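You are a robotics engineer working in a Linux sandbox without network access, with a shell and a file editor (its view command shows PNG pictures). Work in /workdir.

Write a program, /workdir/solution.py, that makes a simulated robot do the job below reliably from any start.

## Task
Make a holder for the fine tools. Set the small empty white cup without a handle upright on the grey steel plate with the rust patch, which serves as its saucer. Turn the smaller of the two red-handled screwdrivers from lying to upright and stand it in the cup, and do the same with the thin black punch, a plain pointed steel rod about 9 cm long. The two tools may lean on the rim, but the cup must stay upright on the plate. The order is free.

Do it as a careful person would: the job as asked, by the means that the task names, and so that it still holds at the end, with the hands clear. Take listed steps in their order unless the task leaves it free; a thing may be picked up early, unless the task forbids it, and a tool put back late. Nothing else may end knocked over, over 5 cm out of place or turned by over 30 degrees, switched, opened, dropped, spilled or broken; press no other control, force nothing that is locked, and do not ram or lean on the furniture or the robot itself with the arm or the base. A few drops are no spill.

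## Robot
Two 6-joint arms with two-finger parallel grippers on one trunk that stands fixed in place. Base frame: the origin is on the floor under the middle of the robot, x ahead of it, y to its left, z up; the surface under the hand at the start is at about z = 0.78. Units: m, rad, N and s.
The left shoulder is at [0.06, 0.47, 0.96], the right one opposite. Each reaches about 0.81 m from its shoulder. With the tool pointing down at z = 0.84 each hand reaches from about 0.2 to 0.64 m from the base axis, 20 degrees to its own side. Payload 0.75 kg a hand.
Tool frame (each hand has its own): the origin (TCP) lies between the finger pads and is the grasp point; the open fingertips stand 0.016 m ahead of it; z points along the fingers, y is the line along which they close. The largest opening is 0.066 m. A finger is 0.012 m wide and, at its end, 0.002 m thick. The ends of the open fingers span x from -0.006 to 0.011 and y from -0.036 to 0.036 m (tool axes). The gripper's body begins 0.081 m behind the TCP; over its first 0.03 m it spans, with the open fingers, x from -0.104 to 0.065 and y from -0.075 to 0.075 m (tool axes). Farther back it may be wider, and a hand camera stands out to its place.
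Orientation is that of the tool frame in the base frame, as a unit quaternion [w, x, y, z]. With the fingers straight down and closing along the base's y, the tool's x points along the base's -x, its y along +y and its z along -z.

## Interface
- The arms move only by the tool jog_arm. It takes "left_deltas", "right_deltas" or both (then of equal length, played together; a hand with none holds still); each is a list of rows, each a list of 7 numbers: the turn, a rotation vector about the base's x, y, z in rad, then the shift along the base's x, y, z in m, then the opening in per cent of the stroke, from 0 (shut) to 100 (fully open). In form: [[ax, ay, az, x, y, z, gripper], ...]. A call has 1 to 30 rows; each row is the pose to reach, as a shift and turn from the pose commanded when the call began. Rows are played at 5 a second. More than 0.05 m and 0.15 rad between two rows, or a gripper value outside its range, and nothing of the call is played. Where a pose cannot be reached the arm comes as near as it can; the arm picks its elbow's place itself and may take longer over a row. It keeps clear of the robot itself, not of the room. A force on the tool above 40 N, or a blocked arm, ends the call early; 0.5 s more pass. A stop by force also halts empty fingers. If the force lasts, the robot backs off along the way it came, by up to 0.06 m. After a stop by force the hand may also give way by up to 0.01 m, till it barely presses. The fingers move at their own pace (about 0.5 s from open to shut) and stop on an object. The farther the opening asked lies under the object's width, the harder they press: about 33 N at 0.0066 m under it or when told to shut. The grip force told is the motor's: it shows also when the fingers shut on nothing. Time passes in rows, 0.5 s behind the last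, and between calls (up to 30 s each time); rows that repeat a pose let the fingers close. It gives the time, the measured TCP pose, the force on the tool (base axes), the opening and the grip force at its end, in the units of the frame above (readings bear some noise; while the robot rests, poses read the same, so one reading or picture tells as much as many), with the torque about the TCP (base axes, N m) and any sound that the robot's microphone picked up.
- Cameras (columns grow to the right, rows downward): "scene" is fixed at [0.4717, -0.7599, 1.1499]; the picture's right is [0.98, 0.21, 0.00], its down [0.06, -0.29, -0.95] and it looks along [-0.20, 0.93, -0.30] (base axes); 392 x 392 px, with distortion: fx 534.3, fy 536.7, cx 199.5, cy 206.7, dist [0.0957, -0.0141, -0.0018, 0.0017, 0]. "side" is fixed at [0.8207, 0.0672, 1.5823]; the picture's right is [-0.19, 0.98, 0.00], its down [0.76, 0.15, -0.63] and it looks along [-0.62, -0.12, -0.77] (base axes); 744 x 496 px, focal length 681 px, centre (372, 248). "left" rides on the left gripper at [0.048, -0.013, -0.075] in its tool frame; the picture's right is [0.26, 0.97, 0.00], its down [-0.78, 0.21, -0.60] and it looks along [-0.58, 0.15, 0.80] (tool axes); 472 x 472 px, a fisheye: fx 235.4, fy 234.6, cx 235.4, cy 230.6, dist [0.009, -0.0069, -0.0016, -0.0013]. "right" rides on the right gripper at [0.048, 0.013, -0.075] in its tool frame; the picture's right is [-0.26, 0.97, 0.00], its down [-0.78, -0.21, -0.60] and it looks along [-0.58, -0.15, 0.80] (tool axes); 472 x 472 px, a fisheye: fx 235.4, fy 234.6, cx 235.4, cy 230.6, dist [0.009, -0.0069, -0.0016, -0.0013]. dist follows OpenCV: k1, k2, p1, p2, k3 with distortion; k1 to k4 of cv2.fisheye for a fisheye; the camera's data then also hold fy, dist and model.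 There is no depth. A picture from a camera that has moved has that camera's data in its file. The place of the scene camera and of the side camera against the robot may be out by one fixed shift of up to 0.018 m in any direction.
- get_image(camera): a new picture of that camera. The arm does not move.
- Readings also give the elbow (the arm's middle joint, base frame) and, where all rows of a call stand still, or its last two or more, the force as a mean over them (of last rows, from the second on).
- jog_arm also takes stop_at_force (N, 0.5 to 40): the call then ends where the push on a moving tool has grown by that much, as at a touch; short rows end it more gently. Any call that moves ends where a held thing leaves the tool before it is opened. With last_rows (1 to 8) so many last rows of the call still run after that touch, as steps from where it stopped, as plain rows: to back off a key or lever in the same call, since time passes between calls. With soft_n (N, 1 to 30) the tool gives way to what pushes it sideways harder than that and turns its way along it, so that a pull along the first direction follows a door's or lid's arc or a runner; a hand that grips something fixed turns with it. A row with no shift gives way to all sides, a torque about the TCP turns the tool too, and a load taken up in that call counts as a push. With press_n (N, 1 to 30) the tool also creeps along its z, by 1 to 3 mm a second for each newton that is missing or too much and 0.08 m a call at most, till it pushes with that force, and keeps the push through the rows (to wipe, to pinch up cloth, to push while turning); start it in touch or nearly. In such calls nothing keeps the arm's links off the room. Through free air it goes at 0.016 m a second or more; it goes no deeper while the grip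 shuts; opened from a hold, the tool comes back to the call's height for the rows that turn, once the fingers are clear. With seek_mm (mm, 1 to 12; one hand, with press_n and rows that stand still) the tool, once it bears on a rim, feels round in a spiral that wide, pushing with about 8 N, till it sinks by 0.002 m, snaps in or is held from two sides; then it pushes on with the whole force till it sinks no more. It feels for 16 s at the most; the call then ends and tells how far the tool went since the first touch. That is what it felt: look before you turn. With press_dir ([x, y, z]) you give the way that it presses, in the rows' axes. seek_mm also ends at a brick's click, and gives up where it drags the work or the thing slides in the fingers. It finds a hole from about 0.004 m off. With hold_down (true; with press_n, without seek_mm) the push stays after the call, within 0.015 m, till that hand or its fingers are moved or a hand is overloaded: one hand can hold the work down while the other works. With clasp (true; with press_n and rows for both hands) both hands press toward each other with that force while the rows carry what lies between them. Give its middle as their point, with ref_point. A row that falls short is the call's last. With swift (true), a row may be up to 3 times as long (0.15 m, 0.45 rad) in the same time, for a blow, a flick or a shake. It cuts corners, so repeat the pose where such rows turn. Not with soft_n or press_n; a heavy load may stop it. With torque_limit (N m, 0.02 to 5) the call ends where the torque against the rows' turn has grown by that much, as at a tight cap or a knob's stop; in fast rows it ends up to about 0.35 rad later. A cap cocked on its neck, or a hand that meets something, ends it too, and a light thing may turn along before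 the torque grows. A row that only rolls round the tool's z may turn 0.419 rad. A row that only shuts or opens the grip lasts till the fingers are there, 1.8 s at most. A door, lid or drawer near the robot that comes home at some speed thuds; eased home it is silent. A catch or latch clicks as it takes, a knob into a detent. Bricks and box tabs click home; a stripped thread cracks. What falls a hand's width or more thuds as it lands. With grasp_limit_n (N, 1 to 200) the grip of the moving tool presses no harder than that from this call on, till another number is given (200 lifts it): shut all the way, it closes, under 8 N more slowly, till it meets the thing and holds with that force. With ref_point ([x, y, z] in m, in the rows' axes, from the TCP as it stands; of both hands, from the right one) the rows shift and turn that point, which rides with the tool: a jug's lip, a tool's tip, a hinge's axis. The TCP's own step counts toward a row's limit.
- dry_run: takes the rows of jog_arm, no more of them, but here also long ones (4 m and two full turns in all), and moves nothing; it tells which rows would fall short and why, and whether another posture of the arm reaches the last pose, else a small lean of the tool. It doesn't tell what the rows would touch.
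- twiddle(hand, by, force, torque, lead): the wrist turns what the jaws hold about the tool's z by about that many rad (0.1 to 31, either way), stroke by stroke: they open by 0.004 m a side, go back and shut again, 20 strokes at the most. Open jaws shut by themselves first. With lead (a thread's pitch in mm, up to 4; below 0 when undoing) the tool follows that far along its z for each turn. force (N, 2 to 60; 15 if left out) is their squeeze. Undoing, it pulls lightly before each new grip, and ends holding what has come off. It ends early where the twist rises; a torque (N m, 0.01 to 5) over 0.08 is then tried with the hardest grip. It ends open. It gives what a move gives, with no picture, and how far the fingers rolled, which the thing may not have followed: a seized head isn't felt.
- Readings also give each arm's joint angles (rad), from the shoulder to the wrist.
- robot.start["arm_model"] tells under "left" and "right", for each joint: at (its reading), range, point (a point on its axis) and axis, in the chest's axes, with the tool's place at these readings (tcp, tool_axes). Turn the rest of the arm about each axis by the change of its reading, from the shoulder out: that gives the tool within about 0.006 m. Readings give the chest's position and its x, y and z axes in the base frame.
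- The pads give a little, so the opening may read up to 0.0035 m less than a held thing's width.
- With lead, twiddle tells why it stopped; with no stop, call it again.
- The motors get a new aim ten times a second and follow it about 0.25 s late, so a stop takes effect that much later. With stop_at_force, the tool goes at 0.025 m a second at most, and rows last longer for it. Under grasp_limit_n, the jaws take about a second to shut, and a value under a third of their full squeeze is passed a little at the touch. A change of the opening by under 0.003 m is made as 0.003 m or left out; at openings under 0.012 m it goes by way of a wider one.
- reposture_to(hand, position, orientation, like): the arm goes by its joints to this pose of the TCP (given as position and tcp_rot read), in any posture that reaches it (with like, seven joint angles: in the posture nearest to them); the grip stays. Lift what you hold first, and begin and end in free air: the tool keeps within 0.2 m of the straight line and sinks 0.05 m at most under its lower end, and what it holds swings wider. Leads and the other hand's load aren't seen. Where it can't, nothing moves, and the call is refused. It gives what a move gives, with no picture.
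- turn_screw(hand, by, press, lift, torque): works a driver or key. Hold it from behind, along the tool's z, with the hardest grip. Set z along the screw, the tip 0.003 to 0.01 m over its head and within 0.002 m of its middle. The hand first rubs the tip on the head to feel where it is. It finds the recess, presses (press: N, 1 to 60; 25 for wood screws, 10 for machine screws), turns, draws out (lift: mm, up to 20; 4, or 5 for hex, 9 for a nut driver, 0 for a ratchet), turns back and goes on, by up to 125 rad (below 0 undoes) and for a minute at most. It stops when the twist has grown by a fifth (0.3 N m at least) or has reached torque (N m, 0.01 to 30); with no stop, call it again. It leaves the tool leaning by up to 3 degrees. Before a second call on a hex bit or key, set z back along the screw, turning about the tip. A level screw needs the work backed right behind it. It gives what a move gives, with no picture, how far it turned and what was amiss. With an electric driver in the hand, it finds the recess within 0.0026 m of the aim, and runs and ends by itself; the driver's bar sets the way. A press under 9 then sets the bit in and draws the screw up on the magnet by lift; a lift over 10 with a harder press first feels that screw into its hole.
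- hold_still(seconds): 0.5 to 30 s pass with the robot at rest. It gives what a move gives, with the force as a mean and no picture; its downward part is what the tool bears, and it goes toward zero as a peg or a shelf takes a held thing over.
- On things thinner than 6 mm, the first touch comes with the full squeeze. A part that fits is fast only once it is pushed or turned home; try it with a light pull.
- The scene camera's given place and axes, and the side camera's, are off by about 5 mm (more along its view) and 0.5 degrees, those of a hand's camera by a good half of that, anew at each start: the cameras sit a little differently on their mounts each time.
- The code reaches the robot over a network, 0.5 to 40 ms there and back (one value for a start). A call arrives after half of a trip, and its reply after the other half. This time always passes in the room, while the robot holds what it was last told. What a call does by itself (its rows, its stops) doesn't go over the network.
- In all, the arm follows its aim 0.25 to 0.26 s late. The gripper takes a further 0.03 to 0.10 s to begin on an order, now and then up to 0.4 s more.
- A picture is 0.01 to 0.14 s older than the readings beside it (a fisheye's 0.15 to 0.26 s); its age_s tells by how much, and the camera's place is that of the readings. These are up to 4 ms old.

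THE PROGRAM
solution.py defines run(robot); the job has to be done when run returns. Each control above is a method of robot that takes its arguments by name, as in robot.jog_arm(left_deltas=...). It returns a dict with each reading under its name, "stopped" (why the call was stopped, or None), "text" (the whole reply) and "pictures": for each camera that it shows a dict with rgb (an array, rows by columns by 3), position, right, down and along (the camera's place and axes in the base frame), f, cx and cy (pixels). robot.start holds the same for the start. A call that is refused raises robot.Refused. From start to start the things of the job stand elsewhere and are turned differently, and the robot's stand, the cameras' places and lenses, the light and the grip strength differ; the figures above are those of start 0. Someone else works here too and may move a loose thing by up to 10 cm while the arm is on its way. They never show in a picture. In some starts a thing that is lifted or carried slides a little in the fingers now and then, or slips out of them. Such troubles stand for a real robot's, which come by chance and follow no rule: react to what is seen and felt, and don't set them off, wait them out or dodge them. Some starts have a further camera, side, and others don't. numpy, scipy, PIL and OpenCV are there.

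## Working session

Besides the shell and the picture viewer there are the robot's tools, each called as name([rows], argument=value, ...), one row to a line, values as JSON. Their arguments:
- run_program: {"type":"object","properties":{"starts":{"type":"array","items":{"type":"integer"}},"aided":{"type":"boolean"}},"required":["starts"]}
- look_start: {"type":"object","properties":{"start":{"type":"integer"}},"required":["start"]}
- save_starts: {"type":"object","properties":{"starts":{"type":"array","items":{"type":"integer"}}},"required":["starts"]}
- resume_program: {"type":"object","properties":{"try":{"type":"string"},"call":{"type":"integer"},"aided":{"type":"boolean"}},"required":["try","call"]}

Start 0 reads:
t: 0.0
left_position: [0.2782, 0.0836, 1.093]
left_tcp_rot: [-0.003, 0.0, 1.0, 0.005]
left_contact_force: [0.5, -1.0, 0.4]
left_ft_torque: [-0.02, 0.01, -0.01]
left_opening: 0.0659
left_grip_force: 0.1
left_joint angles: [1.056, 0.333, 0.0, 1.007, 0.002, 1.815, 1.056]
left_elbow: [0.1361, 0.336, 1.2239]
right_position: [0.3809, -0.3015, 1.0614]
right_tcp_rot: [-0.004, -0.001, 1.0, -0.002]
right_contact_force: [0.0, 0.1, 1.0]
right_ft_torque: [-0.03, -0.01, 0.0]
right_opening: 0.0659
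right_grip_force: 0.1
right_joint angles: [0.483, 0.017, 0.0, 1.546, 0.0, 1.588, 0.482]
right_elbow: [0.1171, -0.4399, 1.2589]
chest position: [-0.0002, 0.0002, 0.96]
chest axes: [[1.0, 0.0, 0.0], [0.0, 1.0, 0.0], [0.0, 0.0, 1.0]]
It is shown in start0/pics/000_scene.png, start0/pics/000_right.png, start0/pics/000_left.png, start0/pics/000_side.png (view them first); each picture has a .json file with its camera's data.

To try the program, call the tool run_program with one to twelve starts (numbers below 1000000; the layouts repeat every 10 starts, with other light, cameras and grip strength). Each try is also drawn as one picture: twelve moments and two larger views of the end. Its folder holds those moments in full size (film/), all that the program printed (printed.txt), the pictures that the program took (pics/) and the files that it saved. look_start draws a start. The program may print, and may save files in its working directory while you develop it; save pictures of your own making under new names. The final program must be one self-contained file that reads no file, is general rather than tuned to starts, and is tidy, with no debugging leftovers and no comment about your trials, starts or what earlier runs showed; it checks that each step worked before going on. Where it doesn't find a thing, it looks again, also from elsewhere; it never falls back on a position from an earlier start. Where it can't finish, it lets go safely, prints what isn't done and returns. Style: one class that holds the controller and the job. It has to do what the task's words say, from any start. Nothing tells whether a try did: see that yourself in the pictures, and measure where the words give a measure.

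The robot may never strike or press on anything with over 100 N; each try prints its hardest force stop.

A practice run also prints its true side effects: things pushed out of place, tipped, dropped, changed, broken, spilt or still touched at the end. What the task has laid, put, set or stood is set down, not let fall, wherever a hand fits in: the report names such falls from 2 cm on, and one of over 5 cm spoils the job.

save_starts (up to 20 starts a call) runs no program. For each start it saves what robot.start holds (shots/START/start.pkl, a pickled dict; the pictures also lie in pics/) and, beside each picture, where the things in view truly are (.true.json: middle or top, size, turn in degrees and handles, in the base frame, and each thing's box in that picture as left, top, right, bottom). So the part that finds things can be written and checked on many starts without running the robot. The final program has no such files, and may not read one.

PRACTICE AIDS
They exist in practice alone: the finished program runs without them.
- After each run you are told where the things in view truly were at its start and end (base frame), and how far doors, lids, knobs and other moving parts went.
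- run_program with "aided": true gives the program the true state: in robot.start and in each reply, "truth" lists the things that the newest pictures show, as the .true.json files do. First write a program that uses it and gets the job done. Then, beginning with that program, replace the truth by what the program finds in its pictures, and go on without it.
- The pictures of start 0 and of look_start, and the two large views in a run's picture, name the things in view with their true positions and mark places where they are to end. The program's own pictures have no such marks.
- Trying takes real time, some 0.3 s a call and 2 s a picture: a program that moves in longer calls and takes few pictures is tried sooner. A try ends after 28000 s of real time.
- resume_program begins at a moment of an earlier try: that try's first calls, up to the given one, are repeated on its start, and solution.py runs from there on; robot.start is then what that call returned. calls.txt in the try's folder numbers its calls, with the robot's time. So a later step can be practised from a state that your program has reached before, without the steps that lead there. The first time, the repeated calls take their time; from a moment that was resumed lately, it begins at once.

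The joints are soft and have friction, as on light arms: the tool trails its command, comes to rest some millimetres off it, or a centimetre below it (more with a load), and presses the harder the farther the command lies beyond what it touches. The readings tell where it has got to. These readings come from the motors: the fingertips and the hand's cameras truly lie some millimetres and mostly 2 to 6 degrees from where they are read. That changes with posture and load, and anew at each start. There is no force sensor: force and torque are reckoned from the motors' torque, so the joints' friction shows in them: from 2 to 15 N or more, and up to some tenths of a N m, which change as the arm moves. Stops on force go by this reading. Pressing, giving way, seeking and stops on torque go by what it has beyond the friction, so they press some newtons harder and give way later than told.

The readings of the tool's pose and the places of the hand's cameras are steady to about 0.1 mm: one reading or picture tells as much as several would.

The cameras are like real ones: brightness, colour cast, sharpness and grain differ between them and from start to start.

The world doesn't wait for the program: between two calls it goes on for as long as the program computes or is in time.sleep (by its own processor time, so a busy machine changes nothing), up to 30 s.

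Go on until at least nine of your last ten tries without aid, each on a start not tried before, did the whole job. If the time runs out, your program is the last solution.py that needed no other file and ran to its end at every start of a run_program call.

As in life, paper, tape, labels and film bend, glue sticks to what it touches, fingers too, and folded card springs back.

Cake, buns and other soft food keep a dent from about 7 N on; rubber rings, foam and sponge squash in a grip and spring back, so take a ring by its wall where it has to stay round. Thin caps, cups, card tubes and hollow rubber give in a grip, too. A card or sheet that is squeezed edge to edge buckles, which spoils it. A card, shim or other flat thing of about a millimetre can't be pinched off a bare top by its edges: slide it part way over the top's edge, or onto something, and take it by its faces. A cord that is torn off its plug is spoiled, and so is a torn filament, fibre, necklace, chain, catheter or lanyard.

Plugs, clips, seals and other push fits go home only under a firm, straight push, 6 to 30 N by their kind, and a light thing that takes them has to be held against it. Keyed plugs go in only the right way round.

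```bash
cd /workdir; ls -laR . | head -50; cat start0/pics/*.json; nproc; free -g; python3 -c "import cv2, numpy, scipy, sys; print(cv2.__version__, numpy.__version__, scipy.__version__, sys.version)"; pip list 2>/dev/null
```

```text
.:
total 16
drwxr-xr-x  4 agent agent 4096 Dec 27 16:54 .
drwxr-xr-x 22 root  root  4096 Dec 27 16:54 ..
drwxr-xr-x  2 agent agent 4096 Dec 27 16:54 pics
drwxr-xr-x  3 agent agent 4096 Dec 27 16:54 start0

./pics:
total 8
drwxr-xr-x 2 agent agent 4096 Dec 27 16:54 .
drwxr-xr-x 4 agent agent 4096 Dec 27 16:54 ..

./start0:
total 12
drwxr-xr-x 3 agent agent 4096 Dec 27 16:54 .
drwxr-xr-x 4 agent agent 4096 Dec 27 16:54 ..
drwxr-xr-x 2 agent agent 4096 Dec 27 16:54 pics

./start0/pics:
total 1332
drwxr-xr-x 2 agent agent   4096 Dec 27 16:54 .
drwxr-xr-x 3 agent agent   4096 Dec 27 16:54 ..
-rw-r--r-- 1 agent agent    275 Jan  1  1970 000_left.json
-rw-r--r-- 1 agent agent 290843 Jan  1  1970 000_left.png
-rw-r--r-- 1 agent agent    277 Jan  1  1970 000_right.json
-rw-r--r-- 1 agent agent 314504 Jan  1  1970 000_right.png
-rw-r--r-- 1 agent agent    276 Jan  1  1970 000_scene.json
-rw-r--r-- 1 agent agent 224367 Jan  1  1970 000_scene.png
-rw-r--r-- 1 agent agent    197 Jan  1  1970 000_side.json
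-rw-r--r-- 1 agent agent 499717 Jan  1  1970 000_side.png
{"position": [0.2305, 0.0696, 1.1669], "right": [-0.2561, 0.9666, 0.0113], "down": [0.7802, 0.1998, 0.5928], "along": [0.5707, 0.1607, -0.8053], "f": 235.4, "cx": 235.4, "cy": 230.6, "fy": 234.6, "dist": [0.009, -0.0069, -0.0016, -0.0013], "model": "fisheye", "age_s": 0.218}{"position": [0.3332, -0.2884, 1.1356], "right": [0.2539, 0.9672, -0.0083], "down": [0.7822, -0.2002, 0.5901], "along": [0.569, -0.1563, -0.8073], "f": 235.4, "cx": 235.4, "cy": 230.6, "fy": 234.6, "dist": [0.009, -0.0069, -0.0016, -0.0013], "model": "fisheye", "age_s": 0.198}{"position": [0.4717, -0.7599, 1.1499], "right": [0.9772, 0.2124, 0.0], "down": [0.0636, -0.2928, -0.954], "along": [-0.2026, 0.9323, -0.2997], "f": 534.3, "cx": 199.5, "cy": 206.7, "fy": 536.7, "dist": [0.0957, -0.0141, -0.0018, 0.0017, 0], "model": "radial", "age_s": 0.026}{"position": [0.8207, 0.0672, 1.5823], "right": [-0.1935, 0.9811, 0.0], "down": [0.7583, 0.1495, -0.6345], "along": [-0.6226, -0.1228, -0.7729], "f": 681.4, "cx": 372.0, "cy": 248.0, "age_s": 0.04}2
               total        used        free      shared  buff/cache   available
Mem:               3           0           3           0           0           3
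Swap:              0           0           0
4.12.0 2.3.5 1.16.1 3.13.15 (main, Aug  5 2026, 12:25:43) [GCC 15.3.0]
```

View /workdir/start0/pics/000_scene.png

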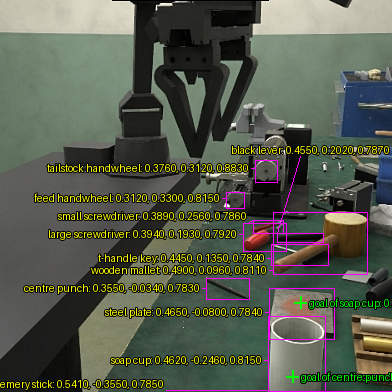

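View /workdir/start0/pics/000_side.png

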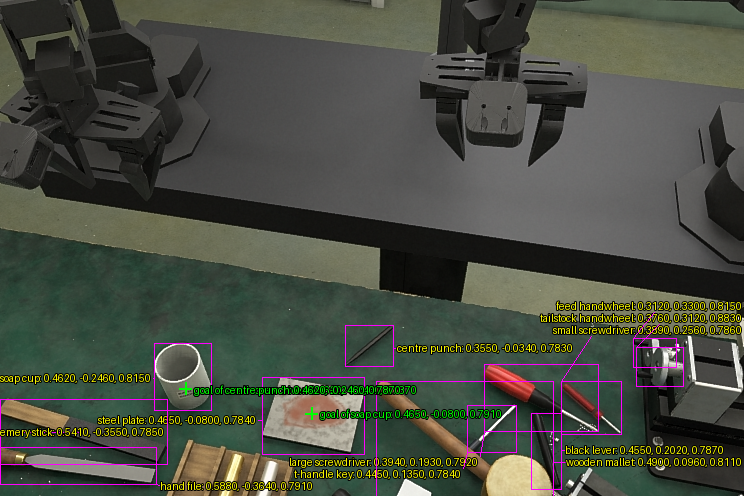

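View /workdir/start0/pics/000_left.png

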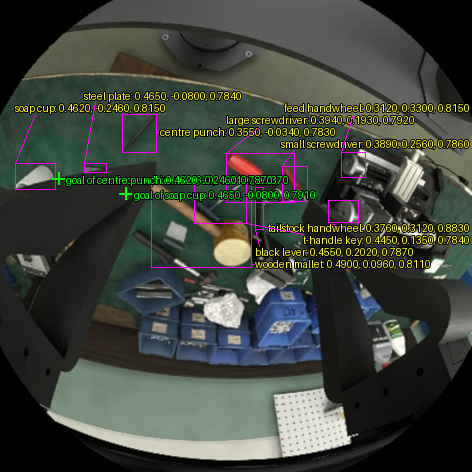

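View /workdir/start0/pics/000_right.png

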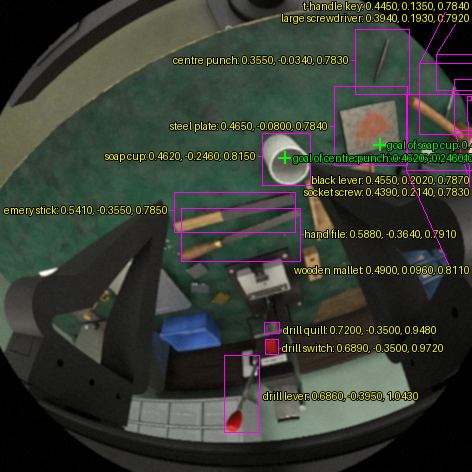

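save_starts(starts=[0,1,2,3,4,5,6,7,8,9,10,11,12,13,14,15,16,17,18,19])

```text
shots/0: start.pkl, pics/000_scene.true.json, pics/000_right.true.json, pics/000_left.true.json, pics/000_side.true.json
shots/1: start.pkl, pics/000_scene.true.json, pics/000_right.true.json, pics/000_left.true.json, pics/000_side.true.json
shots/2: start.pkl, pics/000_scene.true.json, pics/000_right.true.json, pics/000_left.true.json, pics/000_side.true.json
shots/3: start.pkl, pics/000_scene.true.json, pics/000_right.true.json, pics/000_left.true.json, pics/000_side.true.json
shots/4: start.pkl, pics/000_scene.true.json, pics/000_right.true.json, pics/000_left.true.json, pics/000_side.true.json
shots/5: start.pkl, pics/000_scene.true.json, pics/000_right.true.json, pics/000_left.true.json, pics/000_side.true.json
shots/6: start.pkl, pics/000_scene.true.json, pics/000_right.true.json, pics/000_left.true.json, pics/000_side.true.json
shots/7: start.pkl, pics/000_scene.true.json, pics/000_right.true.json, pics/000_left.true.json, pics/000_side.true.json
shots/8: start.pkl, pics/000_scene.true.json, pics/000_right.true.json, pics/000_left.true.json, pics/000_side.true.json
shots/9: start.pkl, pics/000_scene.true.json, pics/000_right.true.json, pics/000_left.true.json, pics/000_side.true.json
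shots/10: start.pkl, pics/000_scene.true.json, pics/000_right.true.json, pics/000_left.true.json, pics/000_side.true.json
shots/11: start.pkl, pics/000_scene.true.json, pics/000_right.true.json, pics/000_left.true.json, pics/000_side.true.json
shots/12: start.pkl, pics/000_scene.true.json, pics/000_right.true.json, pics/000_left.true.json, pics/000_side.true.json
shots/13: start.pkl, pics/000_scene.true.json, pics/000_right.true.json, pics/000_left.true.json, pics/000_side.true.json
shots/14: start.pkl, pics/000_scene.true.json, pics/000_right.true.json, pics/000_left.true.json, pics/000_side.true.json
shots/15: start.pkl, pics/000_scene.true.json, pics/000_right.true.json, pics/000_left.true.json, pics/000_side.true.json
shots/16: start.pkl, pics/000_scene.true.json, pics/000_right.true.json, pics/000_left.true.json, pics/000_side.true.json
shots/17: start.pkl, pics/000_scene.true.json, pics/000_right.true.json, pics/000_left.true.json, pics/000_side.true.json
shots/18: start.pkl, pics/000_scene.true.json, pics/000_right.true.json, pics/000_left.true.json, pics/000_side.true.json
shots/19: start.pkl, pics/000_scene.true.json, pics/000_right.true.json, pics/000_left.true.json, pics/000_side.true.json
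```

```bash
cd /workdir; ls -la shots/0 shots/0/pics; cat shots/0/pics/000_side.true.json; echo; python3 -c "
import pickle
s=pickle.load(open('shots/0/start.pkl','rb'))
for k,v in s.items():
    if k=='pictures':
        for c,p in v.items(): print(c,{a:(b.shape if a=='rgb' else b) for a,b in p.items()})
    else: print(k,repr(v))
"
```

```text
shots/0:
total 2856
drwxr-xr-x  3 agent agent    4096 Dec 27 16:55 .
drwxr-xr-x 22 agent agent    4096 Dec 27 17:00 ..
drwxr-xr-x  2 agent agent    4096 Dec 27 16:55 pics
-rw-r--r--  1 agent agent 2910140 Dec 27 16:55 start.pkl

shots/0/pics:
total 1312
drwxr-xr-x 2 agent agent   4096 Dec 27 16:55 .
drwxr-xr-x 3 agent agent   4096 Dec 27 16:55 ..
-rw-r--r-- 1 agent agent    275 Jan  1  1970 000_left.json
-rw-r--r-- 1 agent agent 282826 Jan  1  1970 000_left.png
-rw-r--r-- 1 agent agent   2844 Jan  1  1970 000_left.true.json
-rw-r--r-- 1 agent agent    277 Jan  1  1970 000_right.json
-rw-r--r-- 1 agent agent 303077 Jan  1  1970 000_right.png
-rw-r--r-- 1 agent agent   2925 Jan  1  1970 000_right.true.json
-rw-r--r-- 1 agent agent    276 Jan  1  1970 000_scene.json
-rw-r--r-- 1 agent agent 212847 Jan  1  1970 000_scene.png
-rw-r--r-- 1 agent agent   2876 Jan  1  1970 000_scene.true.json
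-rw-r--r-- 1 agent agent    197 Jan  1  1970 000_side.json
-rw-r--r-- 1 agent agent 496465 Jan  1  1970 000_side.png
-rw-r--r-- 1 agent agent   2901 Jan  1  1970 000_side.true.json
{"time_s": 0.0, "things": [{"name": "soap cup", "centre": [0.462, -0.246, 0.815], "size": [0.054, 0.054, 0.07], "yaw": 119.0, "tilt": 0, "foot_top_z": [0.78, 0.85], "box": [154, 343, 211, 410]}, {"name": "steel plate", "centre": [0.465, -0.08, 0.784], "size": [0.11, 0.08, 0.008], "yaw": -90.0, "tilt": 0, "foot_top_z": [0.78, 0.788], "box": [262, 377, 364, 454]}, {"name": "small screwdriver", "centre": [0.389, 0.256, 0.786], "size": [0.088, 0.012, 0.012], "yaw": -128.0, "tilt": 0, "foot_top_z": [0.78, 0.792], "box": [561, 381, 621, 434]}, {"name": "centre punch", "centre": [0.355, -0.034, 0.783], "size": [0.086, 0.007, 0.007], "yaw": 145.0, "tilt": 0, "foot_top_z": [0.78, 0.787], "box": [345, 325, 393, 366]}, {"name": "tailstock handwheel", "centre": [0.376, 0.312, 0.883], "handles": [[0.381, 0.295, 0.868]], "moves": "turns", "axis": [0.0, 1.0, 0.0], "pivot": [0.376, 0.315, 0.884], "now": -0.0, "shut_open": [0.0, 360.0], "box": [636, 347, 683, 386]}, {"name": "drill lever", "centre": [0.686, -0.395, 1.043], "handles": [[0.646, -0.402, 1.096]], "moves": "turns", "axis": [0.0, -1.0, 0.0], "pivot": [0.74, -0.386, 0.97], "now": -0.0, "shut_open": [0.0, 72.0]}, {"name": "large screwdriver", "centre": [0.394, 0.193, 0.792], "size": [0.15, 0.025, 0.023], "yaw": -112.0, "tilt": 0, "foot_top_z": [0.78, 0.803], "box": [484, 364, 598, 431]}, {"name": "emery stick", "centre": [0.541, -0.355, 0.785], "size": [0.22, 0.021, 0.009], "yaw": 85.0, "tilt": 0, "foot_top_z": [0.78, 0.789], "box": [0, 399, 167, 464]}, {"name": "drill switch", "centre": [0.689, -0.35, 0.972], "moves": "turns", "axis": [0.0, -1.0, 0.0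], "pivot": [0.691, -0.35, 0.971], "now": 0.0, "shut_open": [0.0, 24.0]}, {"name": "t-handle key", "centre": [0.445, 0.135, 0.784], "size": [0.1, 0.06, 0.013], "yaw": -35.0, "tilt": 3, "foot_top_z": [0.775, 0.793], "box": [467, 405, 516, 452]}, {"name": "drill quill", "centre": [0.72, -0.35, 0.948], "moves": "slides", "axis": [0.0, 0.0, -1.0], "now": -0.0, "shut_open": [0.0, 0.036]}, {"name": "hand file", "centre": [0.588, -0.364, 0.791], "size": [0.245, 0.023, 0.022], "yaw": 94.0, "tilt": 0, "foot_top_z": [0.78, 0.801], "box": [0, 447, 156, 484]}, {"name": "black lever", "centre": [0.455, 0.202, 0.787], "size": [0.09, 0.013, 0.013], "yaw": -162.0, "tilt": 0, "foot_top_z": [0.78, 0.793], "box": [531, 413, 561, 489]}, {"name": "socket screw", "centre": [0.439, 0.214, 0.783], "size": [0.008, 0.005, 0.005], "yaw": 71.0, "tilt": 0, "foot_top_z": [0.78, 0.785]}, {"name": "feed handwheel", "centre": [0.312, 0.33, 0.815], "handles": [[0.3, 0.311, 0.814]], "moves": "turns", "axis": [0.0, -1.0, 0.0], "pivot": [0.313, 0.335, 0.815], "now": 0.0, "shut_open": [0.0, 360.0], "box": [633, 338, 676, 367]}, {"name": "wooden mallet", "centre": [0.49, 0.096, 0.811], "size": [0.213, 0.147, 0.062], "yaw": -90.0, "tilt": 0, "foot_top_z": [0.78, 0.842], "box": [376, 381, 553, 496]}]}
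stopped None
text 't: 0.0\nleft_position: [0.2782, 0.0836, 1.093]\nleft_tcp_rot: [-0.003, 0.0, 1.0, 0.005]\nleft_contact_force: [0.5, -1.0, 0.4]\nleft_ft_torque: [-0.02, 0.01, -0.01]\nleft_opening: 0.0659\nleft_grip_force: 0.1\nleft_joint angles: [1.056, 0.333, 0.0, 1.007, 0.002, 1.815, 1.056]\nleft_elbow: [0.1361, 0.336, 1.2239]\nright_position: [0.3809, -0.3015, 1.0614]\nright_tcp_rot: [-0.004, -0.001, 1.0, -0.002]\nright_contact_force: [0.0, 0.1, 1.0]\nright_ft_torque: [-0.03, -0.01, 0.0]\nright_opening: 0.0659\nright_grip_force: 0.1\nright_joint angles: [0.483, 0.017, 0.0, 1.546, 0.0, 1.588, 0.482]\nright_elbow: [0.1171, -0.4399, 1.2589]\nchest position: [-0.0002, 0.0002, 0.96]\nchest axes: [[1.0, 0.0, 0.0], [0.0, 1.0, 0.0], [0.0, 0.0, 1.0]]'
t 0.0
left_position [0.2782, 0.0836, 1.093]
left_tcp_rot [-0.003, 0.0, 1.0, 0.005]
left_contact_force [0.5, -1.0, 0.4]
left_ft_torque [-0.02, 0.01, -0.01]
left_opening 0.0659
left_grip_force 0.1
left_joint angles [1.056, 0.333, 0.0, 1.007, 0.002, 1.815, 1.056]
left_elbow [0.1361, 0.336, 1.2239]
right_position [0.3809, -0.3015, 1.0614]
right_tcp_rot [-0.004, -0.001, 1.0, -0.002]
right_contact_force [0.0, 0.1, 1.0]
right_ft_torque [-0.03, -0.01, 0.0]
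right_opening 0.0659
right_grip_force 0.1
right_joint angles [0.483, 0.017, 0.0, 1.546, 0.0, 1.588, 0.482]
right_elbow [0.1171, -0.4399, 1.2589]
chest position [-0.0002, 0.0002, 0.96]
chest axes [[1.0, 0.0, 0.0], [0.0, 1.0, 0.0], [0.0, 0.0, 1.0]]
scene {'position': array([ 0.4717, -0.7599,  1.1499]), 'right': array([0.9772, 0.2124, 0.    ]), 'down': array([ 0.0636, -0.2928, -0.954 ]), 'along': array([-0.2026,  0.9323, -0.2997]), 'f': 534.3, 'cx': 199.5, 'cy': 206.7, 'fy': 536.7, 'dist': array([ 0.0957, -0.0141, -0.0018,  0.0017,  0.    ]), 'model': 'radial', 'age_s': 0.026, 'rgb': (392, 392, 3)}
right {'position': array([ 0.3332, -0.2884,  1.1356]), 'right': array([ 0.2539,  0.9672, -0.0083]), 'down': array([ 0.7822, -0.2002,  0.5901]), 'along': array([ 0.569 , -0.1563, -0.8073]), 'f': 235.4, 'cx': 235.4, 'cy': 230.6, 'fy': 234.6, 'dist': array([ 0.009 , -0.0069, -0.0016, -0.0013]), 'model': 'fisheye', 'age_s': 0.198, 'rgb': (472, 472, 3)}
left {'position': array([0.2305, 0.0696, 1.1669]), 'right': array([-0.2561,  0.9666,  0.0113]), 'down': array([0.7802, 0.1998, 0.5928]), 'along': array([ 0.5707,  0.1607, -0.8053]), 'f': 235.4, 'cx': 235.4, 'cy': 230.6, 'fy': 234.6, 'dist': array([ 0.009 , -0.0069, -0.0016, -0.0013]), 'model': 'fisheye', 'age_s': 0.218, 'rgb': (472, 472, 3)}
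side {'position': array([0.8207, 0.0672, 1.5823]), 'right': array([-0.1935,  0.9811,  0.    ]), 'down': array([ 0.7583,  0.1495, -0.6345]), 'along': array([-0.6226, -0.1228, -0.7729]), 'f': 681.4, 'cx': 372.0, 'cy': 248.0, 'age_s': 0.04, 'rgb': (496, 744, 3)}
arm_model {'left': {'at': [1.05645, 0.33283, 0.0, 1.00705, 0.00122, 1.81462, 1.05558], 'range': [[-3.05433, 3.05433], [-1.81514, 1.22173], [0.0, 0.0], [0.03491, 3.10669], [-3.05433, 3.05433], [-1.8326, 2.19911], [-3.05433, 3.05433]], 'point': [[0.06, 0.47, -0.048], [0.06, 0.47, 0.0], [0.06, 0.47, 0.0], [0.1359, 0.3357, 0.2641], [0.2317, 0.1662, 0.3099], [0.2796, 0.0814, 0.3327], [0.2788, 0.0825, 0.228]], 'axis': [[0.0, 0.0, -1.0], [0.8706, 0.492, 0.0], [0.0, 0.0, 0.0], [0.8706, 0.492, 0.0], [-0.4789, 0.8475, -0.2289], [0.8707, 0.4918, -0.0012], [0.0074, -0.0107, 0.9999]], 'slides': [False, False, False, False, False, False, False], 'tcp': [0.2782, 0.0836, 0.133], 'tool_axes': [[-1.0, 0.0002, 0.0066], [0.0003, 0.9999, 0.0107], [-0.0066, 0.0107, -0.9999]]}, 'right': {'at': [0.48346, 0.01693, 0.0, 1.54671, 0.0, 1.58912, 0.48136], 'range': [[-3.05433, 3.05433], [-1.81514, 1.22173], [0.0, 0.0], [0.03491, 3.10669], [-3.05433, 3.05433], [-1.8326, 2.19911], [-3.05433, 3.05433]], 'point': [[0.06, -0.47, -0.0481], [0.06, -0.47, 0.0], [0.06, -0.47, 0.0], [0.1172, -0.44, 0.299], [0.2943, -0.347, 0.3004], [0.3828, -0.3005, 0.3011], [0.3818, -0.3011, 0.1964]], 'axis': [[0.0, 0.0, 1.0], [-0.4648, 0.8854, 0.0], [0.0, 0.0, 0.0], [-0.4648, 0.8854, 0.0], [0.8854, 0.4648, 0.0072], [-0.4648, 0.8854, 0.0001], [-0.0098, -0.0051, -0.9999]], 'slides': [False, False, False, False, False, False, False], 'tcp': [0.3809, -0.3015, 0.1014], 'tool_axes': [[-1.0, -0.0013, 0.009], [-0.0013, 1.0, -0.0051], [-0.009, -0.0051, -0.9999]]}}
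```

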